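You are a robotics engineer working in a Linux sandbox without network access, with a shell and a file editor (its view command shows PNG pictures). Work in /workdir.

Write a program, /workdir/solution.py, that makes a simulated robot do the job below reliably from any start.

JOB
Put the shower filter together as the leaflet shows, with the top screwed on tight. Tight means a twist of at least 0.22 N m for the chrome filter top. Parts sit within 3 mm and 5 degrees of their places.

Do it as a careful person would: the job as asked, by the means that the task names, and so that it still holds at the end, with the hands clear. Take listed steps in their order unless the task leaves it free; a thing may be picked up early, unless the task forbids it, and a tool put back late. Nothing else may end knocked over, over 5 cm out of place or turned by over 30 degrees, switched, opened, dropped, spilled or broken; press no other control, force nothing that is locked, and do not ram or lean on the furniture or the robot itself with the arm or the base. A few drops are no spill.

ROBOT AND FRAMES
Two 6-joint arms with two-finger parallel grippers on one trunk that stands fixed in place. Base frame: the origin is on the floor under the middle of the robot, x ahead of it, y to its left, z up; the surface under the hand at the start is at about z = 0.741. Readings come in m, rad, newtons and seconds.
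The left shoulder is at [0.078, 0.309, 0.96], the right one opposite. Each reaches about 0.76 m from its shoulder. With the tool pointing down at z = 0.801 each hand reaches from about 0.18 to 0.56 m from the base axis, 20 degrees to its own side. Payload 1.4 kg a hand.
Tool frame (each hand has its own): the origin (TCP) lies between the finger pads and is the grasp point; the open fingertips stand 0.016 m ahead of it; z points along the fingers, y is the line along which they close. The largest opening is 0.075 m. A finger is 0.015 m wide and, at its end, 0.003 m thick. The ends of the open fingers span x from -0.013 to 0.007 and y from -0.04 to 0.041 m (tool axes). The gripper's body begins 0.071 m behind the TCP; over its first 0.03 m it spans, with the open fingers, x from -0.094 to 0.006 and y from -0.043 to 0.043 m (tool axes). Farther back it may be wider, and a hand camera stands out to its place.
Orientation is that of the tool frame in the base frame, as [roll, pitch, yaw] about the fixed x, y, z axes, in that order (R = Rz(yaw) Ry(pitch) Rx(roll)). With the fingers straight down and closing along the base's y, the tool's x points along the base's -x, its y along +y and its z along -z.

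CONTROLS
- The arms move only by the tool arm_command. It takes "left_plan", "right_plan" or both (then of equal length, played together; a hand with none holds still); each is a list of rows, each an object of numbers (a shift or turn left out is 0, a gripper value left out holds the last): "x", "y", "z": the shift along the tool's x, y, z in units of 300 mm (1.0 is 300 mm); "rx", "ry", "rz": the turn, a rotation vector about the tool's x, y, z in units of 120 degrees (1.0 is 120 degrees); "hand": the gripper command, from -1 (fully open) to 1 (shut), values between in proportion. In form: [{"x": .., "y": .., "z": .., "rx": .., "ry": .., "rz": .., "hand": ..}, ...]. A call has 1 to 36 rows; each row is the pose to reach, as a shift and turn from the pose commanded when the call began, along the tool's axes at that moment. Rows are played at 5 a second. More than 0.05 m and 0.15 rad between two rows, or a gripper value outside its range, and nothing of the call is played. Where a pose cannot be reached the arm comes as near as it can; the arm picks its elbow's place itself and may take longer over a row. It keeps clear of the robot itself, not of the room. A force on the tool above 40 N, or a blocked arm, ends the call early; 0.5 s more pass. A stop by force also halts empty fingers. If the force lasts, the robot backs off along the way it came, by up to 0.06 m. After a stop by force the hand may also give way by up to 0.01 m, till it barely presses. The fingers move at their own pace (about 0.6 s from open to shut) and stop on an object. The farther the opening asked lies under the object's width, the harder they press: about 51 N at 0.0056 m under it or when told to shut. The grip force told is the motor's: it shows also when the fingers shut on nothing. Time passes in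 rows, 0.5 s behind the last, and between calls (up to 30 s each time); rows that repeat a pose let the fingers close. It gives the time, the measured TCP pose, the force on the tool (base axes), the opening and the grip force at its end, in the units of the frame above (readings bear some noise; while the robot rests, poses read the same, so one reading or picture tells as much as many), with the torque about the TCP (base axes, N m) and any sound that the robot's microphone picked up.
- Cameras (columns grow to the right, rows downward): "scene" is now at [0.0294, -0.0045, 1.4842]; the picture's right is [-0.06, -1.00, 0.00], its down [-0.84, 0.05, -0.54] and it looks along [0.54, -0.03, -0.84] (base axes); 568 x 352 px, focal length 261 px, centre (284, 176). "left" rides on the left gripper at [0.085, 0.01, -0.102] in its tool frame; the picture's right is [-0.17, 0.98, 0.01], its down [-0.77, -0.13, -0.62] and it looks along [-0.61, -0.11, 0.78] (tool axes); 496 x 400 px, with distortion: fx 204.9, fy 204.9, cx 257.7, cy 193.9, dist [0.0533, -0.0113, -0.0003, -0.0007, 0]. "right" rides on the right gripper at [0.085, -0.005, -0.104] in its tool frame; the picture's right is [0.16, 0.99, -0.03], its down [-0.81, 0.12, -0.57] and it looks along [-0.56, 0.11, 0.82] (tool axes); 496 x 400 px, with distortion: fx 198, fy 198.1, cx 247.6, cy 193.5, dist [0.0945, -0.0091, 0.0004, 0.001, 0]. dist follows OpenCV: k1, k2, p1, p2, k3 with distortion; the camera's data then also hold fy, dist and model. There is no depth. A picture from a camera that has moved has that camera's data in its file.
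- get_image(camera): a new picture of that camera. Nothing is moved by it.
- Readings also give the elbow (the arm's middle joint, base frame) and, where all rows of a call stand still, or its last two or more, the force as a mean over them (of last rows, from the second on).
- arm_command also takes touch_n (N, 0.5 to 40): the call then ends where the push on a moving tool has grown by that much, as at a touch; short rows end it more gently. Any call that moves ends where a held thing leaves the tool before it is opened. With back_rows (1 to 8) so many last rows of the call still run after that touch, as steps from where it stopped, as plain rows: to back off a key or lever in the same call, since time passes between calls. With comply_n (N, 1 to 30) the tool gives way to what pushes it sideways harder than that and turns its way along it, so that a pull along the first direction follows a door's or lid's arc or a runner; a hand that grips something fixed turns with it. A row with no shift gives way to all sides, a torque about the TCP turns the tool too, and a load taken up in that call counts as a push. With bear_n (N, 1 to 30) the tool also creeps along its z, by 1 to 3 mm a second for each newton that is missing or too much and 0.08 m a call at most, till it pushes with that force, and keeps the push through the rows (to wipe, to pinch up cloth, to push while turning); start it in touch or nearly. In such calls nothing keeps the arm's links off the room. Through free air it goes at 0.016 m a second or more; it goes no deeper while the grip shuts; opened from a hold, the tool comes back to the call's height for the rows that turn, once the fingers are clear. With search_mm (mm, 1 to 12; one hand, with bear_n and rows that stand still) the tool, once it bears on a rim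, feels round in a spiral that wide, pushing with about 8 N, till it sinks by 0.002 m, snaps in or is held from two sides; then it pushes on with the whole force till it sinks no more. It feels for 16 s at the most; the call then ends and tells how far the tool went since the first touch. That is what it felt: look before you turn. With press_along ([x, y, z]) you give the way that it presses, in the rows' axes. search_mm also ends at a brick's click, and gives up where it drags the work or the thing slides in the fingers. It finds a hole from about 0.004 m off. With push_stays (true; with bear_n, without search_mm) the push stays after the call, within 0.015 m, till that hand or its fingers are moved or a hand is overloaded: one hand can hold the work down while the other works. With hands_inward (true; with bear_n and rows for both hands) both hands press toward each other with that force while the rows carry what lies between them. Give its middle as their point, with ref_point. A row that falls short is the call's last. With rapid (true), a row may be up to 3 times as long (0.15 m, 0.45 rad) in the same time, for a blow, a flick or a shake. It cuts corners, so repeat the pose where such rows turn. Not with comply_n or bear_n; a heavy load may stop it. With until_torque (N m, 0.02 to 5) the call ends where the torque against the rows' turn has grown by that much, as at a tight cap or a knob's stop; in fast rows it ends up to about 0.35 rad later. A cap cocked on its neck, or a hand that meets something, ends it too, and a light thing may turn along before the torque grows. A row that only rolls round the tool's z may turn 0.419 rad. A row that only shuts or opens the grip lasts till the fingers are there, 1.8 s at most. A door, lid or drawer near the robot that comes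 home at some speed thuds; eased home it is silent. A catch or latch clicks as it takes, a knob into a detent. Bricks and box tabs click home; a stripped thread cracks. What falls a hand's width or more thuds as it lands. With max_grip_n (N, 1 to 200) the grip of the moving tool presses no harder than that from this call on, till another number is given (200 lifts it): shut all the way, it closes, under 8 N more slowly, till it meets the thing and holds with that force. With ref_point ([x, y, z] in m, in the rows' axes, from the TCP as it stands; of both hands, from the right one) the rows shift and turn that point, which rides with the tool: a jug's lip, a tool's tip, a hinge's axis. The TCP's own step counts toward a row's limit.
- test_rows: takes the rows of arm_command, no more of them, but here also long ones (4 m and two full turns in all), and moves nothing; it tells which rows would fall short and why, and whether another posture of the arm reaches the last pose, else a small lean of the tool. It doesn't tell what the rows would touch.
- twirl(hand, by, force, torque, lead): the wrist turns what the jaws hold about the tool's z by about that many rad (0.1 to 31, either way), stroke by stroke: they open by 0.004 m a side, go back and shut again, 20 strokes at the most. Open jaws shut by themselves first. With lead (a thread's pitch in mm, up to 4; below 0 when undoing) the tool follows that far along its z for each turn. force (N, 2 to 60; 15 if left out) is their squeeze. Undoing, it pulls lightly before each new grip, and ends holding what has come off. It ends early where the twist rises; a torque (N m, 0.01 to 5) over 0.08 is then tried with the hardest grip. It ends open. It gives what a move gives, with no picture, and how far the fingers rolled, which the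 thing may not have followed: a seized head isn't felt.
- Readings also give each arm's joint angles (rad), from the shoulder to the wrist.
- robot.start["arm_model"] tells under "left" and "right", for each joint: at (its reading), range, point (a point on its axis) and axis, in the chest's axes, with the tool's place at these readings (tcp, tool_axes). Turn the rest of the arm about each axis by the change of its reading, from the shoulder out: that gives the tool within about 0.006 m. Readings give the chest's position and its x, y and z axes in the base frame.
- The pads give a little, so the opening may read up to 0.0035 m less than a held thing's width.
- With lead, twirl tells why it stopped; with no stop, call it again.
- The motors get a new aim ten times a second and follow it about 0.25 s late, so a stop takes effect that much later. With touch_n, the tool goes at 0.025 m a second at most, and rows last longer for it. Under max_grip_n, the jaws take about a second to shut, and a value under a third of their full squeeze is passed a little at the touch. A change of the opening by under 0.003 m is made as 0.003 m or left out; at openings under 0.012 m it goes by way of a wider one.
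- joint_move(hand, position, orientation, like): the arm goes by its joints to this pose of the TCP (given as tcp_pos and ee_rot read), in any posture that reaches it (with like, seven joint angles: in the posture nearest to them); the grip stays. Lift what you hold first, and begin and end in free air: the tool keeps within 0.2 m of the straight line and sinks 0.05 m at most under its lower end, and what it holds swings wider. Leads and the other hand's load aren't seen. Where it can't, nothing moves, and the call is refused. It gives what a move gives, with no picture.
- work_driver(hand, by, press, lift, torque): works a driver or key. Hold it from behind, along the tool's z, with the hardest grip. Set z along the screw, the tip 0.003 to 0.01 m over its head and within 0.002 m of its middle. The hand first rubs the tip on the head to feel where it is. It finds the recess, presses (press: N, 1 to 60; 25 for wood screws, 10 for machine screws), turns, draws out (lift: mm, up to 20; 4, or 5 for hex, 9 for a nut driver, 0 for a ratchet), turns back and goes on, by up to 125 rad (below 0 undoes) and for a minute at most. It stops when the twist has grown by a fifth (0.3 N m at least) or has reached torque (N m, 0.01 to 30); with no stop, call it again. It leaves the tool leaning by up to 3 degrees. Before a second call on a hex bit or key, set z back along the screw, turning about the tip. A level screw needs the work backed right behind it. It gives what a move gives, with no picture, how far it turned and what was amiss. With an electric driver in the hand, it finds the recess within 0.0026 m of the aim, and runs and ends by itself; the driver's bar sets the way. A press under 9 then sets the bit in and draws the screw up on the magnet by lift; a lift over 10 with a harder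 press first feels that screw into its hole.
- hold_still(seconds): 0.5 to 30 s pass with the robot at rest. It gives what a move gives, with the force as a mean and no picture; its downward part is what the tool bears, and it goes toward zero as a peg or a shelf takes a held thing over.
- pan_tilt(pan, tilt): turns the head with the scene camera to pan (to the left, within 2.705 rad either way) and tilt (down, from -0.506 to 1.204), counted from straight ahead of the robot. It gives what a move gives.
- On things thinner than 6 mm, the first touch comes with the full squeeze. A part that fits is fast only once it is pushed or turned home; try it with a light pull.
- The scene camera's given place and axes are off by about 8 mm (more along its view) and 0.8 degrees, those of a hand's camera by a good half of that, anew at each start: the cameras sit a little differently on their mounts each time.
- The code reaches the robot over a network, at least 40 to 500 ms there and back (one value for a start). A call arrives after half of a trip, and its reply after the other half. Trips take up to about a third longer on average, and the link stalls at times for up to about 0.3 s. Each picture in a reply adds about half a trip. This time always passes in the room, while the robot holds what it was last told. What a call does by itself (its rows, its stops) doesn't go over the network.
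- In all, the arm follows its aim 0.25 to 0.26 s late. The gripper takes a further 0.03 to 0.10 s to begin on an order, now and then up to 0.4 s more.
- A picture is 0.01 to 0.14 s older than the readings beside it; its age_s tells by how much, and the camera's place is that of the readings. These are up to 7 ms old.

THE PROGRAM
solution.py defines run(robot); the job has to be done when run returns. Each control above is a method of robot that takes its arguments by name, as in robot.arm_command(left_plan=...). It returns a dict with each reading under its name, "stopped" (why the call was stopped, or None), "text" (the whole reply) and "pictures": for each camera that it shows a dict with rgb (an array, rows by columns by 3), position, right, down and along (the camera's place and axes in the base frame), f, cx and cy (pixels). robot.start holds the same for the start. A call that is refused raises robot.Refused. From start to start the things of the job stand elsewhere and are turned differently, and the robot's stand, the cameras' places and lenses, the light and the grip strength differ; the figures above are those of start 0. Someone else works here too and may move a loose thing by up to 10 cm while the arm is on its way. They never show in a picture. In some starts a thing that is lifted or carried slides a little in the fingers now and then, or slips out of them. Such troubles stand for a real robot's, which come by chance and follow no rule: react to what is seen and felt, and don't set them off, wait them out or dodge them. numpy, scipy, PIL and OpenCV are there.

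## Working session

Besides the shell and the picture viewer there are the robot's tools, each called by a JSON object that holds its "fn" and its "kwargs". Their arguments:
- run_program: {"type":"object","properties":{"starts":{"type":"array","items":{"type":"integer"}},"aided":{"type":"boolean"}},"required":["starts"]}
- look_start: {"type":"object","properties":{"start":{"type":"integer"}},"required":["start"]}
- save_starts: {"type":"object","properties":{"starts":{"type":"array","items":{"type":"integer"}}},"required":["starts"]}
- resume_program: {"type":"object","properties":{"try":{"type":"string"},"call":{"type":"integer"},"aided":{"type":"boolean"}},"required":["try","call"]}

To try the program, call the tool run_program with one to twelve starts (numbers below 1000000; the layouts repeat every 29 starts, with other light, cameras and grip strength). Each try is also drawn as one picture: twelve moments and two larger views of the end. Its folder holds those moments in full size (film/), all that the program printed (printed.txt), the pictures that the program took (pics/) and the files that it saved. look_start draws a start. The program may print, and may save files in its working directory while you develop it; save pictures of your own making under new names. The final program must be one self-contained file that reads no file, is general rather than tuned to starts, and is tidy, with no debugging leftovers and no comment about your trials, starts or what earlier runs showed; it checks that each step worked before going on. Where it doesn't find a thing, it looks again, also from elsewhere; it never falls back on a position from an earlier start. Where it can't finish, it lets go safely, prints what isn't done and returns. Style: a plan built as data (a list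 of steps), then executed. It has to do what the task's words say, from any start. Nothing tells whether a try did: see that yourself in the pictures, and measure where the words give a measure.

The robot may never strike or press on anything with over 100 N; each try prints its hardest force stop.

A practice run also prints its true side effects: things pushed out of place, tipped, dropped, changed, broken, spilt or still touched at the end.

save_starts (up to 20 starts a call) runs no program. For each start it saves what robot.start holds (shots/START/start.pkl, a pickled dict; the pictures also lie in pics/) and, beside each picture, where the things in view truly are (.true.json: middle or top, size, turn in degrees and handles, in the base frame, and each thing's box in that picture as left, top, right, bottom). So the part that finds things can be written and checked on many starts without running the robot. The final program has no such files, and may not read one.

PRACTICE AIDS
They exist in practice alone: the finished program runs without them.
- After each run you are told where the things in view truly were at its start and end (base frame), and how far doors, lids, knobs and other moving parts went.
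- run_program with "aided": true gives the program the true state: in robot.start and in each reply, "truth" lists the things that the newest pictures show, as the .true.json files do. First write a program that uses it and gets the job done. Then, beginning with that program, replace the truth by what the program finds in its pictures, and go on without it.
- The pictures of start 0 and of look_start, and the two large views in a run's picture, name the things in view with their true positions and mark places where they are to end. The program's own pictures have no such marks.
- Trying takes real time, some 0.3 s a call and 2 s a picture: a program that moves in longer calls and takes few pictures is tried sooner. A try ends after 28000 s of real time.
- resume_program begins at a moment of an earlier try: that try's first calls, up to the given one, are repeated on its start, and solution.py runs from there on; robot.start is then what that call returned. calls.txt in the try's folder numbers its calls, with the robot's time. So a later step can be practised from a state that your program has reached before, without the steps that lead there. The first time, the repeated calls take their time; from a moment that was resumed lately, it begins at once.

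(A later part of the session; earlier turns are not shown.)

View /workdir/runs/002_start1/pics/000_scene.png

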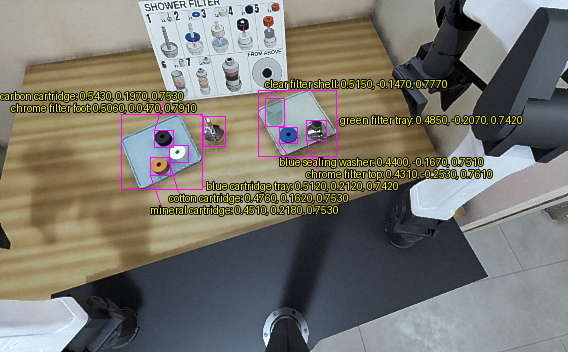

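```bash
cd /workdir; mkdir -p dev view; cat > dev/survey.py <<'E'
import json,pickle,numpy as np,cv2
for s in range(29):
    T={}
    for c in ['scene','left','right']:
        for t in json.load(open(f'shots/{s}/pics/000_{c}.true.json'))['things']:
            T[t['name']]=t
    d=pickle.load(open(f'shots/{s}/start.pkl','rb'))
    print('==',s,d['left_tcp_pos'],d['right_tcp_pos'],d['head pan, tilt'])
    for n in sorted(T):
        t=T[n]; print('   %-22s'%n,t['centre'],t['size'],t['yaw'],t['tilt'],t['foot_top_z'],[k for k in t if k not in('name','centre','size','yaw','tilt','foot_top_z','box')])
ims=[pickle.load(open(f'shots/{s}/start.pkl','rb'))['pictures']['scene']['rgb'] for s in range(29)]
ims+= [ims[0]*0]*7
for k in range(3):
    m=np.vstack([np.hstack(ims[k*12+r*3:k*12+r*3+3]) for r in range(4)])
    cv2.imwrite(f'view/m{k}.png',m[:,:,::-1])
E
python3 dev/survey.py
```

```text
== 0 [0.2799, 0.4428, 0.9709] [0.2956, -0.1534, 1.0295] [-0.059, 0.997]
   blue sealing washer    [0.426, -0.225, 0.756] [0.051, 0.051, 0.005] 79.0 0 [0.754, 0.758] []
   carbon cartridge       [0.591, 0.098, 0.757] [0.043, 0.043, 0.021] -172.0 0 [0.747, 0.768] []
   chrome filter foot     [0.483, -0.078, 0.792] [0.059, 0.059, 0.102] -14.0 0 [0.741, 0.843] []
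   chrome filter top      [0.423, -0.32, 0.765] [0.058, 0.058, 0.036] -21.0 0 [0.747, 0.783] []
   clear filter shell     [0.531, -0.222, 0.779] [0.051, 0.051, 0.065] 162.0 0 [0.747, 0.811] []
   cotton cartridge       [0.569, 0.185, 0.757] [0.043, 0.043, 0.021] -63.0 0 [0.747, 0.768] []
   green filter tray      [0.468, -0.271, 0.747] [0.197, 0.197, 0.012] -90.0 0 [0.741, 0.754] []
   mineral cartridge      [0.532, 0.115, 0.757] [0.043, 0.043, 0.021] 45.0 0 [0.747, 0.768] []
== 1 [0.2485, 0.4807, 0.9677] [0.2761, -0.443, 0.9655] [-0.304, 1.168]
   blue cartridge tray    [0.512, 0.212, 0.742] [0.191, 0.191, 0.013] -78.0 0 [0.736, 0.749] []
   blue sealing washer    [0.44, -0.167, 0.751] [0.055, 0.055, 0.005] -58.0 0 [0.749, 0.754] []
   carbon cartridge       [0.543, 0.197, 0.753] [0.047, 0.047, 0.022] -45.0 0 [0.742, 0.764] []
   chrome filter foot     [0.506, 0.047, 0.791] [0.063, 0.063, 0.109] 20.0 0 [0.736, 0.846] []
   chrome filter top      [0.431, -0.253, 0.761] [0.062, 0.062, 0.039] 65.0 0 [0.742, 0.781] []
   clear filter shell     [0.515, -0.147, 0.777] [0.055, 0.055, 0.07] 133.0 0 [0.742, 0.812] []
   cotton cartridge       [0.476, 0.162, 0.753] [0.047, 0.047, 0.022] 87.0 0 [0.742, 0.764] []
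   green filter tray      [0.485, -0.207, 0.742] [0.191, 0.191, 0.013] -82.0 0 [0.736, 0.749] []
   mineral cartridge      [0.451, 0.218, 0.753] [0.047, 0.047, 0.022] 73.0 0 [0.742, 0.764] []
== 2 [0.2769, 0.4462, 0.9673] [0.2854, -0.1715, 1.0011] [-0.082, 1.047]
   blue sealing washer    [0.409, -0.213, 0.753] [0.05, 0.05, 0.005] 55.0 0 [0.75, 0.755] []
   carbon cartridge       [0.574, 0.082, 0.754] [0.042, 0.042, 0.02] 78.0 0 [0.744, 0.764] []
   chrome filter foot     [0.407, -0.02, 0.788] [0.057, 0.057, 0.1] -165.0 0 [0.738, 0.837] []
   chrome filter top      [0.378, -0.29, 0.761] [0.057, 0.057, 0.035] 121.0 0 [0.744, 0.779] []
   clear filter shell     [0.475, -0.344, 0.775] [0.05, 0.05, 0.063] 22.0 0 [0.744, 0.807] []
   cotton cartridge       [0.518, 0.057, 0.754] [0.042, 0.042, 0.02] -115.0 0 [0.744, 0.764] []
   green filter tray      [0.435, -0.268, 0.744] [0.188, 0.188, 0.013] -106.0 0 [0.738, 0.75] []
   mineral cartridge      [0.494, 0.116, 0.754] [0.042, 0.042, 0.02] 173.0 0 [0.744, 0.764] []
== 3 [0.3261, 0.2213, 0.9789] [0.2838, -0.4348, 1.0263] [0.276, 0.792]
   blue cartridge tray    [0.494, 0.239, 0.752] [0.189, 0.189, 0.013] -74.0 0 [0.746, 0.759] []
   blue sealing washer    [0.527, -0.159, 0.761] [0.054, 0.054, 0.005] 86.0 0 [0.759, 0.764] []
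   carbon cartridge       [0.545, 0.235, 0.763] [0.046, 0.046, 0.022] -12.0 0 [0.752, 0.774] []
   chrome filter foot     [0.461, 0.029, 0.799] [0.062, 0.062, 0.107] 6.0 0 [0.746, 0.853] []
   chrome filter top      [0.631, -0.244, 0.771] [0.061, 0.061, 0.038] 128.0 0 [0.752, 0.79] []
   clear filter shell     [0.54, -0.256, 0.786] [0.054, 0.054, 0.068] -176.0 0 [0.752, 0.82] []
   cotton cartridge       [0.522, 0.305, 0.763] [0.046, 0.046, 0.022] -135.0 0 [0.752, 0.774] []
   mineral cartridge      [0.432, 0.272, 0.763] [0.046, 0.046, 0.022] -157.0 0 [0.752, 0.774] []
== 4 [0.3315, 0.302, 0.9779] [0.2994, -0.3976, 0.9762] [0.461, 0.901]
   blue cartridge tray    [0.431, 0.333, 0.753] [0.184, 0.184, 0.013] -64.0 0 [0.747, 0.759] []
   blue sealing washer    [0.435, -0.03, 0.762] [0.051, 0.051, 0.005] -51.0 0 [0.759, 0.764] []
   carbon cartridge       [0.488, 0.348, 0.763] [0.043, 0.043, 0.021] 176.0 0 [0.753, 0.774] []
   chrome filter foot     [0.436, 0.085, 0.798] [0.059, 0.059, 0.102] 76.0 0 [0.747, 0.849] []
   chrome filter top      [0.551, -0.097, 0.771] [0.058, 0.058, 0.036] -16.0 0 [0.753, 0.789] []
   clear filter shell     [0.503, -0.032, 0.785] [0.051, 0.051, 0.065] 115.0 0 [0.753, 0.817] []
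   cotton cartridge       [0.386, 0.363, 0.763] [0.043, 0.043, 0.021] 149.0 0 [0.753, 0.774] []
   filter leaflet         [0.719, 0.134, 0.876] [0.409, 0.188, 0.258] -88.0 0 [0.747, 1.005] []
   green filter tray      [0.491, -0.063, 0.753] [0.184, 0.184, 0.013] -73.0 0 [0.747, 0.759] []
   mineral cartridge      [0.421, 0.274, 0.763] [0.043, 0.043, 0.021] 37.0 0 [0.753, 0.774] []
== 5 [0.2664, 0.4621, 0.978] [0.2625, -0.4646, 0.978] [0.098, 1.086]
   blue sealing washer    [0.478, -0.175, 0.762] [0.056, 0.056, 0.005] -119.0 0 [0.76, 0.765] []
   carbon cartridge       [0.577, 0.193, 0.764] [0.047, 0.047, 0.023] -118.0 0 [0.752, 0.775] []
   chrome filter foot     [0.461, -0.041, 0.802] [0.064, 0.064, 0.111] 144.0 0 [0.746, 0.857] []
   chrome filter top      [0.469, -0.27, 0.772] [0.063, 0.063, 0.039] 117.0 0 [0.752, 0.792] []
   clear filter shell     [0.581, -0.208, 0.788] [0.056, 0.056, 0.071] 82.0 0 [0.752, 0.823] []
   cotton cartridge       [0.569, 0.12, 0.764] [0.047, 0.047, 0.023] -80.0 0 [0.752, 0.775] []
   green filter tray      [0.524, -0.232, 0.753] [0.204, 0.204, 0.014] -95.0 0 [0.746, 0.76] []
   mineral cartridge      [0.49, 0.13, 0.764] [0.047, 0.047, 0.023] 82.0 0 [0.752, 0.775] []
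== 6 [0.2657, 0.4616, 0.9646] [0.261, -0.4649, 0.9916] [-0.159, 0.969]
   blue cartridge tray    [0.493, 0.171, 0.741] [0.205, 0.205, 0.014] -82.0 0 [0.734, 0.748] []
   blue sealing washer    [0.453, -0.177, 0.751] [0.052, 0.052, 0.005] -64.0 0 [0.748, 0.753] []
   carbon cartridge       [0.452, 0.103, 0.751] [0.044, 0.044, 0.021] 24.0 0 [0.741, 0.762] []
   chrome filter foot     [0.43, -0.014, 0.786] [0.059, 0.059, 0.103] -143.0 0 [0.734, 0.837] []
   chrome filter top      [0.466, -0.271, 0.759] [0.058, 0.058, 0.037] 52.0 0 [0.741, 0.777] []
   clear filter shell     [0.539, -0.159, 0.773] [0.052, 0.052, 0.065] -168.0 0 [0.741, 0.806] []
   cotton cartridge       [0.544, 0.156, 0.751] [0.044, 0.044, 0.021] -134.0 0 [0.741, 0.762] []
   green filter tray      [0.5, -0.229, 0.741] [0.205, 0.205, 0.014] -89.0 0 [0.734, 0.748] []
   mineral cartridge      [0.459, 0.173, 0.751] [0.044, 0.044, 0.021] -120.0 0 [0.741, 0.762] []
== 7 [0.3216, 0.2298, 0.9756] [0.2836, -0.4347, 1.0166] [0.255, 0.906]
   blue cartridge tray    [0.559, 0.247, 0.749] [0.178, 0.178, 0.013] -91.0 0 [0.742, 0.756] []
   blue sealing washer    [0.524, -0.093, 0.758] [0.056, 0.056, 0.005] 81.0 0 [0.756, 0.761] []
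   carbon cartridge       [0.554, 0.265, 0.76] [0.048, 0.048, 0.023] -65.0 0 [0.749, 0.772] []
   chrome filter foot     [0.466, 0.031, 0.799] [0.065, 0.065, 0.112] 20.0 0 [0.742, 0.855] []
   chrome filter top      [0.519, -0.193, 0.769] [0.064, 0.064, 0.04] 45.0 0 [0.749, 0.789] []
   clear filter shell     [0.598, -0.195, 0.784] [0.057, 0.057, 0.071] -164.0 0 [0.749, 0.82] []
   cotton cartridge       [0.503, 0.203, 0.76] [0.048, 0.048, 0.023] -79.0 0 [0.749, 0.772] []
   mineral cartridge      [0.571, 0.207, 0.76] [0.048, 0.048, 0.023] 34.0 0 [0.749, 0.772] []
== 8 [0.2729, 0.4541, 0.9923] [0.2547, -0.4742, 0.9651] [0.049, 1.089]
   blue sealing washer    [0.464, -0.221, 0.749] [0.054, 0.054, 0.005] 77.0 0 [0.747, 0.752] []
   carbon cartridge       [0.618, 0.212, 0.751] [0.046, 0.046, 0.022] 146.0 0 [0.74, 0.762] []
   chrome filter foot     [0.425, -0.063, 0.787] [0.062, 0.062, 0.107] -137.0 0 [0.733, 0.841] []
   chrome filter top      [0.443, -0.311, 0.759] [0.061, 0.061, 0.038] -72.0 0 [0.74, 0.778] []
   clear filter shell     [0.567, -0.256, 0.774] [0.054, 0.054, 0.068] -145.0 0 [0.74, 0.808] []
   cotton cartridge       [0.557, 0.095, 0.751] [0.046, 0.046, 0.022] -48.0 0 [0.74, 0.762] []
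   green filter tray      [0.496, -0.281, 0.74] [0.202, 0.202, 0.013] -103.0 0 [0.733, 0.747] []
   mineral cartridge      [0.531, 0.196, 0.751] [0.046, 0.046, 0.022] -127.0 0 [0.74, 0.762] []
== 9 [0.2034, 0.5204, 0.9763] [0.3026, -0.3911, 0.9745] [0.565, 1.061]
   blue cartridge tray    [0.488, 0.343, 0.753] [0.197, 0.197, 0.014] -83.0 0 [0.746, 0.759] []
   blue sealing washer    [0.496, -0.026, 0.762] [0.05, 0.05, 0.005] 78.0 0 [0.759, 0.764] []
   carbon cartridge       [0.504, 0.281, 0.762] [0.043, 0.043, 0.021] -71.0 0 [0.752, 0.773] []
   chrome filter foot     [0.509, 0.121, 0.796] [0.058, 0.058, 0.101] -102.0 0 [0.746, 0.847] []
   chrome filter top      [0.557, -0.093, 0.77] [0.057, 0.057, 0.036] 104.0 0 [0.752, 0.788] []
   clear filter shell     [0.597, 0.001, 0.784] [0.051, 0.051, 0.064] 133.0 0 [0.752, 0.816] []
   cotton cartridge       [0.503, 0.393, 0.762] [0.043, 0.043, 0.021] 72.0 0 [0.752, 0.773] []
   mineral cartridge      [0.547, 0.317, 0.762] [0.043, 0.043, 0.021] 33.0 0 [0.752, 0.773] []
== 10 [0.2719, 0.4495, 0.9636] [0.2543, -0.4742, 1.0081] [-0.127, 0.993]
   blue sealing washer    [0.464, -0.215, 0.75] [0.05, 0.05, 0.005] -117.0 0 [0.747, 0.752] []
   carbon cartridge       [0.558, 0.204, 0.75] [0.042, 0.042, 0.02] 104.0 0 [0.74, 0.761] []
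   chrome filter foot     [0.419, -0.071, 0.784] [0.057, 0.057, 0.099] 100.0 0 [0.734, 0.833] []
   chrome filter top      [0.476, -0.317, 0.758] [0.056, 0.056, 0.035] -80.0 0 [0.74, 0.775] []
   clear filter shell     [0.546, -0.258, 0.772] [0.05, 0.05, 0.063] 127.0 0 [0.74, 0.803] []
   cotton cartridge       [0.46, 0.163, 0.75] [0.042, 0.042, 0.02] 111.0 0 [0.74, 0.761] []
   green filter tray      [0.49, -0.267, 0.741] [0.187, 0.187, 0.013] -102.0 0 [0.734, 0.747] []
   mineral cartridge      [0.493, 0.111, 0.75] [0.042, 0.042, 0.02] -119.0 0 [0.74, 0.761] []
== 11 [0.2764, 0.443, 0.9766] [0.2468, -0.4825, 0.9758] [-0.01, 0.974]
   blue sealing washer    [0.547, -0.25, 0.761] [0.054, 0.054, 0.005] -56.0 0 [0.759, 0.764] []
   carbon cartridge       [0.527, 0.078, 0.762] [0.046, 0.046, 0.022] 165.0 0 [0.751, 0.773] []
   chrome filter foot     [0.515, -0.092, 0.798] [0.062, 0.062, 0.107] 48.0 0 [0.745, 0.852] []
   chrome filter top      [0.565, -0.326, 0.77] [0.061, 0.061, 0.038] -142.0 0 [0.751, 0.789] []
   clear filter shell     [0.612, -0.228, 0.785] [0.054, 0.054, 0.068] -143.0 0 [0.751, 0.819] []
   cotton cartridge       [0.604, 0.125, 0.762] [0.046, 0.046, 0.022] 160.0 0 [0.751, 0.773] []
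   mineral cartridge      [0.564, 0.169, 0.762] [0.046, 0.046, 0.022] 81.0 0 [0.751, 0.773] []
== 12 [0.2503, 0.4791, 0.9663] [0.275, -0.4455, 0.9955] [0.077, 0.991]
   blue cartridge tray    [0.485, 0.181, 0.742] [0.206, 0.206, 0.014] -75.0 0 [0.735, 0.749] []
   blue sealing washer    [0.527, -0.143, 0.751] [0.051, 0.051, 0.005] -73.0 0 [0.749, 0.754] []
   carbon cartridge       [0.459, 0.12, 0.752] [0.043, 0.043, 0.021] -132.0 0 [0.742, 0.763] []
   chrome filter foot     [0.51, 0.035, 0.786] [0.059, 0.059, 0.102] 110.0 0 [0.735, 0.837] []
   chrome filter top      [0.62, -0.22, 0.76] [0.058, 0.058, 0.036] -2.0 0 [0.742, 0.778] []
   clear filter shell     [0.635, -0.147, 0.774] [0.051, 0.051, 0.065] 174.0 0 [0.742, 0.806] []
   cotton cartridge       [0.513, 0.218, 0.752] [0.043, 0.043, 0.021] -150.0 0 [0.742, 0.763] []
   mineral cartridge      [0.539, 0.146, 0.752] [0.043, 0.043, 0.021] -174.0 0 [0.742, 0.763] []
== 13 [0.2585, 0.4655, 1.0232] [0.2686, -0.4597, 0.9708] [-0.188, 0.817]
   blue sealing washer    [0.481, -0.175, 0.757] [0.055, 0.055, 0.005] -103.0 0 [0.754, 0.759] []
   carbon cartridge       [0.646, 0.271, 0.758] [0.047, 0.047, 0.022] 71.0 0 [0.746, 0.769] []
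   chrome filter foot     [0.514, -0.082, 0.795] [0.063, 0.063, 0.109] -1.0 0 [0.74, 0.849] []
   chrome filter top      [0.436, -0.247, 0.766] [0.062, 0.062, 0.039] -54.0 0 [0.746, 0.785] []
   clear filter shell     [0.546, -0.194, 0.781] [0.055, 0.055, 0.07] -35.0 0 [0.746, 0.816] []
   cotton cartridge       [0.545, 0.203, 0.758] [0.047, 0.047, 0.022] -111.0 0 [0.746, 0.769] []
   green filter tray      [0.5, -0.227, 0.747] [0.177, 0.177, 0.014] -110.0 0 [0.74, 0.754] []
   mineral cartridge      [0.551, 0.263, 0.758] [0.047, 0.047, 0.022] 91.0 0 [0.746, 0.769] []
== 14 [0.2189, 0.5092, 0.9962] [0.2969, -0.4101, 0.971] [0.387, 1.145]
   blue sealing washer    [0.491, -0.076, 0.757] [0.053, 0.053, 0.005] -97.0 0 [0.755, 0.76] []
   carbon cartridge       [0.494, 0.238, 0.758] [0.045, 0.045, 0.022] 72.0 0 [0.747, 0.769] []
   chrome filter foot     [0.468, 0.13, 0.794] [0.061, 0.061, 0.106] 70.0 0 [0.741, 0.848] []
   chrome filter top      [0.546, -0.166, 0.766] [0.06, 0.06, 0.038] 148.0 0 [0.747, 0.785] []
   clear filter shell     [0.578, -0.077, 0.781] [0.054, 0.054, 0.068] -161.0 0 [0.747, 0.815] []
   cotton cartridge       [0.604, 0.301, 0.758] [0.045, 0.045, 0.022] -62.0 0 [0.747, 0.769] []
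   green filter tray      [0.526, -0.127, 0.748] [0.182, 0.182, 0.014] -102.0 0 [0.741, 0.755] []
   mineral cartridge      [0.527, 0.288, 0.758] [0.045, 0.045, 0.022] -156.0 0 [0.747, 0.769] []
== 15 [0.2675, 0.4565, 0.9697] [0.2565, -0.4668, 0.9924] [-0.091, 1.061]
   blue sealing washer    [0.47, -0.205, 0.753] [0.052, 0.052, 0.005] -109.0 0 [0.75, 0.755] []
   carbon cartridge       [0.468, 0.112, 0.754] [0.045, 0.045, 0.021] 112.0 0 [0.744, 0.765] []
   chrome filter foot     [0.456, -0.062, 0.79] [0.06, 0.06, 0.104] 87.0 0 [0.738, 0.843] []
   chrome filter top      [0.504, -0.283, 0.762] [0.059, 0.059, 0.037] 77.0 0 [0.744, 0.781] []
   clear filter shell     [0.551, -0.221, 0.777] [0.053, 0.053, 0.066] -55.0 0 [0.744, 0.81] []
   cotton cartridge       [0.534, 0.207, 0.754] [0.045, 0.045, 0.021] 121.0 0 [0.744, 0.765] []
   green filter tray      [0.517, -0.251, 0.744] [0.185, 0.185, 0.012] -89.0 0 [0.738, 0.75] []
   mineral cartridge      [0.564, 0.125, 0.754] [0.045, 0.045, 0.021] 136.0 0 [0.744, 0.765] []
== 16 [0.2566, 0.4721, 0.9732] [0.2704, -0.4547, 0.9971] [-0.066, 0.993]
   blue cartridge tray    [0.505, 0.19, 0.749] [0.197, 0.197, 0.013] -94.0 0 [0.743, 0.756] []
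   blue sealing washer    [0.504, -0.176, 0.759] [0.053, 0.053, 0.005] 111.0 0 [0.756, 0.761] []
   carbon cartridge       [0.476, 0.247, 0.76] [0.045, 0.045, 0.022] -145.0 0 [0.749, 0.771] []
   chrome filter foot     [0.536, 0.006, 0.795] [0.061, 0.061, 0.106] 2.0 0 [0.743, 0.848] []
   chrome filter top      [0.522, -0.263, 0.768] [0.06, 0.06, 0.037] -174.0 0 [0.749, 0.786] []
   clear filter shell     [0.587, -0.164, 0.782] [0.053, 0.053, 0.067] -55.0 0 [0.749, 0.816] []
   cotton cartridge       [0.461, 0.162, 0.76] [0.045, 0.045, 0.022] -16.0 0 [0.749, 0.771] []
   green filter tray      [0.563, -0.216, 0.749] [0.197, 0.197, 0.013] -79.0 0 [0.743, 0.756] []
   mineral cartridge      [0.564, 0.204, 0.76] [0.045, 0.045, 0.022] 97.0 0 [0.749, 0.771] []
== 17 [0.2552, 0.475, 1.0061] [0.2709, -0.4506, 0.9939] [-0.333, 0.906]
   blue sealing washer    [0.423, -0.157, 0.758] [0.051, 0.051, 0.005] -113.0 0 [0.755, 0.76] []
   carbon cartridge       [0.552, 0.161, 0.759] [0.044, 0.044, 0.021] -156.0 0 [0.748, 0.769] []
   chrome filter foot     [0.449, -0.021, 0.794] [0.059, 0.059, 0.102] -126.0 0 [0.742, 0.845] []
   chrome filter top      [0.481, -0.247, 0.766] [0.058, 0.058, 0.036] -103.0 0 [0.748, 0.785] []
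   clear filter shell     [0.497, -0.164, 0.781] [0.052, 0.052, 0.065] -85.0 0 [0.748, 0.813] []
   cotton cartridge       [0.523, 0.257, 0.759] [0.044, 0.044, 0.021] -62.0 0 [0.748, 0.769] []
   green filter tray      [0.463, -0.21, 0.749] [0.195, 0.195, 0.013] -99.0 0 [0.742, 0.755] []
   mineral cartridge      [0.581, 0.21, 0.759] [0.044, 0.044, 0.021] 142.0 0 [0.748, 0.769] []
== 18 [0.243, 0.486, 1.0142] [0.281, -0.438, 0.9968] [-0.281, 0.85]
   blue sealing washer    [0.478, -0.138, 0.753] [0.054, 0.054, 0.005] -114.0 0 [0.75, 0.755] []
   carbon cartridge       [0.494, 0.26, 0.755] [0.046, 0.046, 0.022] 101.0 0 [0.744, 0.766] []
   chrome filter foot     [0.536, 0.036, 0.792] [0.062, 0.062, 0.107] -169.0 0 [0.738, 0.845] []
   chrome filter top      [0.426, -0.221, 0.763] [0.061, 0.061, 0.038] 29.0 0 [0.744, 0.782] []
   clear filter shell     [0.552, -0.16, 0.778] [0.054, 0.054, 0.068] 123.0 0 [0.744, 0.812] []
   cotton cartridge       [0.507, 0.161, 0.755] [0.046, 0.046, 0.022] -161.0 0 [0.744, 0.766] []
   green filter tray      [0.498, -0.194, 0.744] [0.187, 0.187, 0.012] -111.0 0 [0.738, 0.75] []
   mineral cartridge      [0.608, 0.198, 0.755] [0.046, 0.046, 0.022] -75.0 0 [0.744, 0.766] []
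== 19 [0.2238, 0.5005, 0.9765] [0.2931, -0.4165, 0.9771] [0.232, 0.81]
   blue cartridge tray    [0.538, 0.293, 0.754] [0.202, 0.202, 0.013] -85.0 0 [0.747, 0.761] []
   blue sealing washer    [0.52, -0.057, 0.763] [0.051, 0.051, 0.005] 72.0 0 [0.761, 0.765] []
   carbon cartridge       [0.588, 0.248, 0.764] [0.043, 0.043, 0.021] -127.0 0 [0.753, 0.774] []
   chrome filter foot     [0.488, 0.107, 0.798] [0.058, 0.058, 0.101] 63.0 0 [0.747, 0.848] []
   chrome filter top      [0.542, -0.137, 0.771] [0.057, 0.057, 0.036] 54.0 0 [0.753, 0.789] []
   clear filter shell     [0.616, -0.045, 0.785] [0.051, 0.051, 0.064] -73.0 0 [0.753, 0.817] []
   cotton cartridge       [0.468, 0.339, 0.764] [0.043, 0.043, 0.021] 87.0 0 [0.753, 0.774] []
   mineral cartridge      [0.469, 0.23, 0.764] [0.043, 0.043, 0.021] -157.0 0 [0.753, 0.774] []
== 20 [0.3369, 0.2802, 0.9766] [0.2962, -0.4079, 0.9753] [-0.024, 1.005]
   blue cartridge tray    [0.496, 0.29, 0.75] [0.182, 0.182, 0.012] -81.0 0 [0.744, 0.756] []
   blue sealing washer    [0.485, -0.069, 0.759] [0.052, 0.052, 0.005] 78.0 0 [0.756, 0.761] []
   carbon cartridge       [0.452, 0.325, 0.761] [0.044, 0.044, 0.021] -126.0 0 [0.75, 0.771] []
   chrome filter foot     [0.423, 0.075, 0.796] [0.06, 0.06, 0.104] -67.0 0 [0.744, 0.848] []
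   chrome filter top      [0.477, -0.151, 0.768] [0.059, 0.059, 0.037] -13.0 0 [0.75, 0.787] []
   clear filter shell     [0.581, -0.131, 0.783] [0.052, 0.052, 0.066] -28.0 0 [0.75, 0.816] []
   cotton cartridge       [0.475, 0.244, 0.761] [0.044, 0.044, 0.021] -149.0 0 [0.75, 0.771] []
   green filter tray      [0.527, -0.113, 0.75] [0.182, 0.182, 0.012] -94.0 0 [0.744, 0.756] []
   mineral cartridge      [0.522, 0.303, 0.761] [0.044, 0.044, 0.021] -106.0 0 [0.75, 0.771] []
== 21 [0.2733, 0.4486, 0.9804] [0.2531, -0.4761, 0.9803] [-0.145, 0.843]
   blue cartridge tray    [0.499, 0.161, 0.753] [0.175, 0.175, 0.013] -108.0 0 [0.747, 0.759] []
   blue sealing washer    [0.442, -0.202, 0.762] [0.058, 0.058, 0.005] 91.0 0 [0.759, 0.765] []
   carbon cartridge       [0.522, 0.115, 0.764] [0.049, 0.049, 0.024] 133.0 0 [0.753, 0.776] []
   chrome filter foot     [0.487, -0.092, 0.804] [0.066, 0.066, 0.115] -46.0 0 [0.747, 0.862] []
   chrome filter top      [0.452, -0.297, 0.773] [0.065, 0.065, 0.041] -100.0 0 [0.753, 0.794] []
   clear filter shell     [0.516, -0.231, 0.789] [0.058, 0.058, 0.073] 85.0 0 [0.753, 0.826] []
   cotton cartridge       [0.537, 0.205, 0.764] [0.049, 0.049, 0.024] -180.0 0 [0.753, 0.776] []
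   green filter tray      [0.472, -0.251, 0.753] [0.175, 0.175, 0.013] -96.0 0 [0.747, 0.759] []
   mineral cartridge      [0.431, 0.144, 0.764] [0.049, 0.049, 0.024] 4.0 0 [0.753, 0.776] []
== 22 [0.2454, 0.482, 0.9632] [0.2778, -0.4407, 0.9627] [-0.04, 0.826]
   blue cartridge tray    [0.514, 0.251, 0.738] [0.197, 0.197, 0.012] -91.0 0 [0.732, 0.744] []
   blue sealing washer    [0.493, -0.109, 0.747] [0.052, 0.052, 0.005] 66.0 0 [0.744, 0.749] []
   carbon cartridge       [0.572, 0.189, 0.749] [0.045, 0.045, 0.021] 160.0 0 [0.738, 0.759] []
   chrome filter foot     [0.539, 0.029, 0.785] [0.06, 0.06, 0.104] 175.0 0 [0.732, 0.837] []
   chrome filter top      [0.492, -0.196, 0.756] [0.059, 0.059, 0.037] 20.0 0 [0.738, 0.775] []
   clear filter shell     [0.562, -0.091, 0.771] [0.053, 0.053, 0.066] 103.0 0 [0.738, 0.804] []
   cotton cartridge       [0.449, 0.207, 0.749] [0.045, 0.045, 0.021] 37.0 0 [0.738, 0.759] []
   mineral cartridge      [0.524, 0.219, 0.749] [0.045, 0.045, 0.021] 99.0 0 [0.738, 0.759] []
== 23 [0.2651, 0.4626, 0.9685] [0.2613, -0.4622, 1.0196] [-0.051, 0.998]
   blue sealing washer    [0.48, -0.18, 0.753] [0.052, 0.052, 0.005] 89.0 0 [0.751, 0.756] []
   carbon cartridge       [0.558, 0.181, 0.754] [0.044, 0.044, 0.021] -54.0 0 [0.743, 0.765] []
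   chrome filter foot     [0.43, -0.023, 0.789] [0.059, 0.059, 0.103] 30.0 0 [0.737, 0.84] []
   chrome filter top      [0.453, -0.251, 0.762] [0.059, 0.059, 0.037] -127.0 0 [0.743, 0.78] []
   clear filter shell     [0.562, -0.221, 0.776] [0.052, 0.052, 0.066] 16.0 0 [0.743, 0.809] []
   cotton cartridge       [0.523, 0.104, 0.754] [0.044, 0.044, 0.021] 45.0 0 [0.743, 0.765] []
   green filter tray      [0.513, -0.235, 0.744] [0.179, 0.179, 0.014] -101.0 0 [0.737, 0.751] []
   mineral cartridge      [0.495, 0.233, 0.754] [0.044, 0.044, 0.021] 54.0 0 [0.743, 0.765] []
== 24 [0.28, 0.4383, 1.0121] [0.2434, -0.485, 0.9714] [0.077, 1.073]
   blue sealing washer    [0.454, -0.24, 0.756] [0.055, 0.055, 0.005] 95.0 0 [0.753, 0.758] []
   carbon cartridge       [0.62, 0.18, 0.757] [0.046, 0.046, 0.022] 89.0 0 [0.746, 0.768] []
   chrome filter foot     [0.514, -0.123, 0.794] [0.063, 0.063, 0.109] -68.0 0 [0.739, 0.848] []
   chrome filter top      [0.527, -0.34, 0.765] [0.062, 0.062, 0.039] -62.0 0 [0.746, 0.784] []
   clear filter shell     [0.547, -0.239, 0.78] [0.055, 0.055, 0.069] -153.0 0 [0.746, 0.815] []
   cotton cartridge       [0.607, 0.121, 0.757] [0.046, 0.046, 0.022] -154.0 0 [0.746, 0.768] []
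   green filter tray      [0.486, -0.286, 0.746] [0.18, 0.18, 0.014] -99.0 0 [0.739, 0.753] []
   mineral cartridge      [0.52, 0.162, 0.757] [0.046, 0.046, 0.022] -67.0 0 [0.746, 0.768] []
== 25 [0.2783, 0.443, 0.9719] [0.2462, -0.4816, 0.9723] [0.079, 0.986]
   blue cartridge tray    [0.534, 0.161, 0.748] [0.194, 0.194, 0.012] -87.0 0 [0.741, 0.754] []
   blue sealing washer    [0.426, -0.207, 0.756] [0.052, 0.052, 0.005] -116.0 0 [0.754, 0.759] []
   carbon cartridge       [0.596, 0.097, 0.758] [0.044, 0.044, 0.021] 177.0 0 [0.747, 0.769] []
   chrome filter foot     [0.497, -0.124, 0.793] [0.06, 0.06, 0.104] 75.0 0 [0.741, 0.845] []
   chrome filter top      [0.47, -0.305, 0.766] [0.059, 0.059, 0.037] -33.0 0 [0.747, 0.784] []
   clear filter shell     [0.512, -0.241, 0.78] [0.052, 0.052, 0.066] 169.0 0 [0.747, 0.813] []
   cotton cartridge       [0.568, 0.191, 0.758] [0.044, 0.044, 0.021] 151.0 0 [0.747, 0.769] []
   green filter tray      [0.461, -0.262, 0.748] [0.194, 0.194, 0.012] -103.0 0 [0.741, 0.754] []
   mineral cartridge      [0.499, 0.117, 0.758] [0.044, 0.044, 0.021] 47.0 0 [0.747, 0.769] []
== 26 [0.3434, 0.1926, 0.9723] [0.2702, -0.4577, 0.9923] [-0.15, 1.018]
   blue cartridge tray    [0.479, 0.157, 0.746] [0.198, 0.198, 0.014] -73.0 0 [0.739, 0.752] []
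   blue sealing washer    [0.466, -0.15, 0.755] [0.055, 0.055, 0.005] -104.0 0 [0.752, 0.758] []
   carbon cartridge       [0.554, 0.111, 0.756] [0.047, 0.047, 0.022] 117.0 0 [0.745, 0.768] []
   chrome filter foot     [0.471, -0.008, 0.793] [0.063, 0.063, 0.109] -99.0 0 [0.739, 0.848] []
   chrome filter top      [0.475, -0.232, 0.765] [0.062, 0.062, 0.039] -68.0 0 [0.745, 0.784] []
   clear filter shell     [0.554, -0.176, 0.78] [0.055, 0.055, 0.069] -113.0 0 [0.745, 0.815] []
   cotton cartridge       [0.519, 0.222, 0.756] [0.047, 0.047, 0.022] 71.0 0 [0.745, 0.768] []
   green filter tray      [0.502, -0.203, 0.746] [0.198, 0.198, 0.014] -102.0 0 [0.739, 0.752] []
   mineral cartridge      [0.43, 0.146, 0.756] [0.047, 0.047, 0.022] 56.0 0 [0.745, 0.768] []
== 27 [0.2706, 0.4504, 0.9787] [0.2559, -0.4736, 0.9808] [-0.077, 0.895]
   blue sealing washer    [0.467, -0.211, 0.764] [0.05, 0.05, 0.005] 114.0 0 [0.761, 0.766] []
   carbon cartridge       [0.522, 0.16, 0.765] [0.043, 0.043, 0.021] 42.0 0 [0.755, 0.775] []
   chrome filter foot     [0.451, -0.039, 0.799] [0.058, 0.058, 0.1] 5.0 0 [0.749, 0.849] []
   chrome filter top      [0.536, -0.301, 0.772] [0.057, 0.057, 0.036] -62.0 0 [0.755, 0.79] []
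   clear filter shell     [0.55, -0.214, 0.786] [0.051, 0.051, 0.064] -144.0 0 [0.755, 0.818] []
   cotton cartridge       [0.517, 0.097, 0.765] [0.043, 0.043, 0.021] -173.0 0 [0.755, 0.775] []
   green filter tray      [0.506, -0.266, 0.755] [0.192, 0.192, 0.012] -98.0 0 [0.749, 0.761] []
   mineral cartridge      [0.628, 0.156, 0.765] [0.043, 0.043, 0.021] -166.0 0 [0.755, 0.775] []
== 28 [0.2903, 0.4156, 1.0003] [0.308, -0.2447, 0.9724] [-0.145, 0.993]
   blue sealing washer    [0.419, -0.253, 0.757] [0.051, 0.051, 0.005] -65.0 0 [0.754, 0.759] []
   carbon cartridge       [0.494, 0.012, 0.758] [0.044, 0.044, 0.021] -39.0 0 [0.747, 0.768] []
   chrome filter foot     [0.496, -0.134, 0.792] [0.059, 0.059, 0.102] 134.0 0 [0.741, 0.844] []
   chrome filter top      [0.52, -0.346, 0.765] [0.058, 0.058, 0.036] 130.0 0 [0.747, 0.784] []
   clear filter shell     [0.504, -0.254, 0.78] [0.052, 0.052, 0.065] -90.0 0 [0.747, 0.812] []
   cotton cartridge       [0.586, 0.118, 0.758] [0.044, 0.044, 0.021] 16.0 0 [0.747, 0.768] []
   green filter tray      [0.467, -0.306, 0.748] [0.204, 0.204, 0.013] -91.0 0 [0.741, 0.754] []
   mineral cartridge      [0.604, 0.048, 0.758] [0.044, 0.044, 0.021] -3.0 0 [0.747, 0.768] []
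```

View /workdir/view/m0.png

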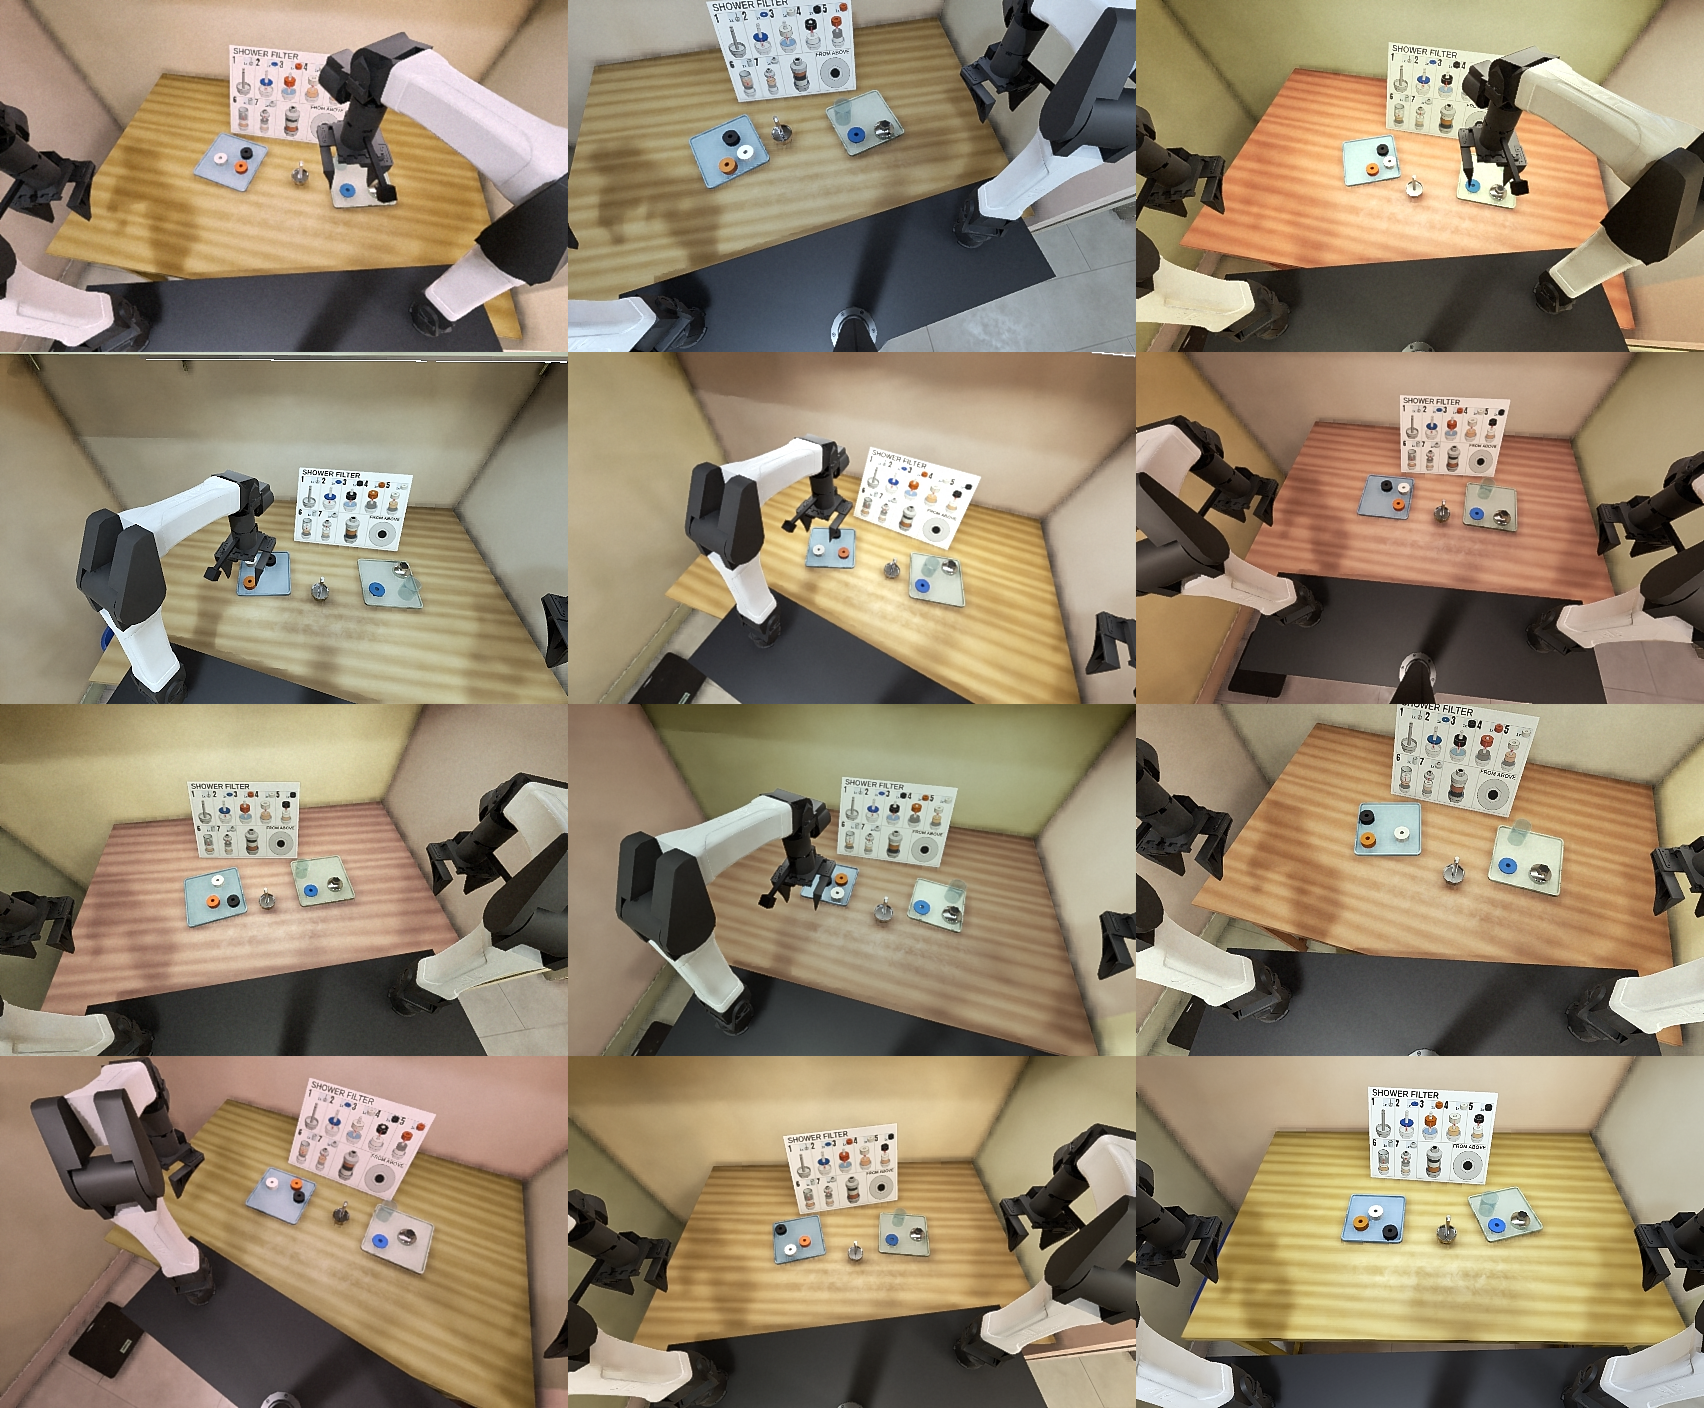

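```bash
cd /workdir; python3 -c "
import pickle,cv2,numpy as np
a=pickle.load(open('shots/11/start.pkl','rb'))['pictures']['scene']['rgb'][20:210,190:420]
b=pickle.load(open('shots/8/start.pkl','rb'))['pictures']['scene']['rgb'][5:195,205:435]
m=np.hstack([a,b]); cv2.imwrite('view/z.png',cv2.resize(m,None,fx=4,fy=4,interpolation=cv2.INTER_CUBIC)[:,:,::-1])
for s in range(29):
    d=pickle.load(open(f'shots/{s}/start.pkl','rb'))['pictures']
    print(s,[(k,d[k]['f'],d[k]['rgb'].shape[:2],d[k]['cx'],d[k]['cy']) for k in d], d['scene']['position'], d['scene'].get('dist'))
"
```

```text
0 [('scene', 260.6, (352, 568), 284.0, 176.0), ('right', 198.0, (400, 496), 247.6, 193.5), ('left', 204.9, (400, 496), 257.7, 193.9)] [ 0.0294 -0.0045  1.4842] None
1 [('scene', 272.7, (352, 568), 284.0, 176.0), ('right', 218.1, (400, 496), 262.9, 200.8), ('left', 211.9, (400, 496), 243.7, 194.9)] [ 0.0136 -0.0186  1.4723] None
2 [('scene', 254.7, (352, 568), 284.0, 176.0), ('right', 197.4, (400, 496), 246.0, 194.2), ('left', 202.3, (400, 496), 244.5, 207.8)] [ 0.0257 -0.0058  1.4805] None
3 [('scene', 236.1, (352, 568), 284.0, 176.0), ('right', 187.0, (400, 496), 251.3, 200.8), ('left', 235.7, (400, 496), 239.3, 193.3)] [0.039  0.0241 1.5009] None
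4 [('scene', 224.6, (352, 568), 284.0, 176.0), ('right', 234.9, (400, 496), 235.5, 192.3), ('left', 228.1, (400, 496), 255.1, 200.4)] [0.0274 0.0365 1.4917] None
5 [('scene', 217.4, (352, 568), 284.0, 176.0), ('right', 209.7, (400, 496), 248.6, 206.2), ('left', 213.9, (400, 496), 243.3, 194.5)] [0.0226 0.0067 1.4778] None
6 [('scene', 231.3, (352, 568), 284.0, 176.0), ('right', 204.6, (400, 496), 242.0, 198.5), ('left', 208.3, (400, 496), 250.5, 198.9)] [ 0.0305 -0.0123  1.4863] None
7 [('scene', 249.2, (352, 568), 284.0, 176.0), ('right', 228.6, (400, 496), 244.2, 207.8), ('left', 205.2, (400, 496), 251.7, 207.2)] [0.033  0.0206 1.4913] None
8 [('scene', 288.6, (352, 568), 284.0, 176.0), ('right', 188.7, (400, 496), 244.8, 203.1), ('left', 205.4, (400, 496), 247.0, 212.0)] [0.0226 0.0033 1.4775] None
9 [('scene', 249.0, (352, 568), 284.0, 176.0), ('right', 216.7, (400, 496), 256.3, 203.2), ('left', 221.2, (400, 496), 237.0, 210.0)] [0.0138 0.038  1.4794] None
10 [('scene', 227.7, (352, 568), 284.0, 176.0), ('right', 198.4, (400, 496), 243.2, 212.0), ('left', 221.4, (400, 496), 250.4, 203.2)] [ 0.0292 -0.0097  1.4845] None
11 [('scene', 291.8, (352, 568), 284.0, 176.0), ('right', 233.3, (400, 496), 246.3, 202.1), ('left', 235.3, (400, 496), 248.6, 189.6)] [ 3.120e-02 -9.000e-04  1.486e+00] None
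12 [('scene', 241.1, (352, 568), 284.0, 176.0), ('right', 221.0, (400, 496), 243.6, 207.7), ('left', 200.8, (400, 496), 252.0, 199.5)] [0.0296 0.0057 1.4845] None
13 [('scene', 271.7, (352, 568), 284.0, 176.0), ('right', 231.7, (400, 496), 252.7, 200.5), ('left', 193.1, (400, 496), 233.1, 206.6)] [ 0.0395 -0.0164  1.4989] None
14 [('scene', 215.2, (352, 568), 284.0, 176.0), ('right', 224.4, (400, 496), 249.9, 208.5), ('left', 216.3, (400, 496), 243.1, 211.1)] [0.0135 0.0243 1.4739] None
15 [('scene', 268.6, (352, 568), 284.0, 176.0), ('right', 227.5, (400, 496), 240.8, 202.6), ('left', 203.8, (400, 496), 252.6, 207.7)] [ 0.0245 -0.0064  1.4795] None
16 [('scene', 286.3, (352, 568), 284.0, 176.0), ('right', 209.1, (400, 496), 244.1, 195.1), ('left', 205.3, (400, 496), 249.7, 205.5)] [ 0.0296 -0.0051  1.4844] None
17 [('scene', 226.2, (352, 568), 284.0, 176.0), ('right', 196.1, (400, 496), 258.7, 201.8), ('left', 206.7, (400, 496), 242.3, 199.1)] [ 0.0312 -0.0267  1.4914] None
18 [('scene', 222.1, (352, 568), 284.0, 176.0), ('right', 218.5, (400, 496), 247.6, 196.3), ('left', 228.3, (400, 496), 262.9, 197.8)] [ 0.0357 -0.0236  1.496 ] None
19 [('scene', 241.5, (352, 568), 284.0, 176.0), ('right', 240.6, (400, 496), 255.5, 197.4), ('left', 193.4, (400, 496), 242.7, 193.7)] [0.039  0.0201 1.4995] None
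20 [('scene', 215.9, (352, 568), 284.0, 176.0), ('right', 196.9, (400, 496), 250.3, 192.2), ('left', 212.2, (400, 496), 262.9, 199.8)] [ 0.0289 -0.0019  1.4836] None
21 [('scene', 284.3, (352, 568), 284.0, 176.0), ('right', 199.9, (400, 496), 233.4, 196.8), ('left', 194.4, (400, 496), 249.7, 208.0)] [ 0.0385 -0.0123  1.4966] None
22 [('scene', 279.6, (352, 568), 284.0, 176.0), ('right', 220.3, (400, 496), 245.1, 199.0), ('left', 243.5, (400, 496), 243.6, 206.8)] [ 0.0405 -0.0036  1.4982] None
23 [('scene', 233.8, (352, 568), 284.0, 176.0), ('right', 193.8, (400, 496), 250.5, 201.6), ('left', 216.7, (400, 496), 240.5, 193.4)] [ 0.0293 -0.0038  1.4841] None
24 [('scene', 253.6, (352, 568), 284.0, 176.0), ('right', 216.6, (400, 496), 242.1, 209.4), ('left', 207.4, (400, 496), 242.2, 206.3)] [0.0238 0.0053 1.4787] None
25 [('scene', 209.9, (352, 568), 284.0, 176.0), ('right', 202.7, (400, 496), 244.0, 193.4), ('left', 225.0, (400, 496), 252.0, 196.5)] [0.0301 0.006  1.485 ] None
26 [('scene', 242.8, (352, 568), 284.0, 176.0), ('right', 210.8, (400, 496), 245.5, 192.3), ('left', 225.5, (400, 496), 239.1, 204.4)] [ 0.0273 -0.0111  1.4827] None
27 [('scene', 265.9, (352, 568), 284.0, 176.0), ('right', 205.9, (400, 496), 247.0, 200.7), ('left', 195.4, (400, 496), 239.1, 191.4)] [ 0.036  -0.0064  1.4922] None
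28 [('scene', 221.2, (352, 568), 284.0, 176.0), ('right', 195.1, (400, 496), 247.7, 205.9), ('left', 219.1, (400, 496), 245.5, 204.0)] [ 0.029  -0.011   1.4845] None
```

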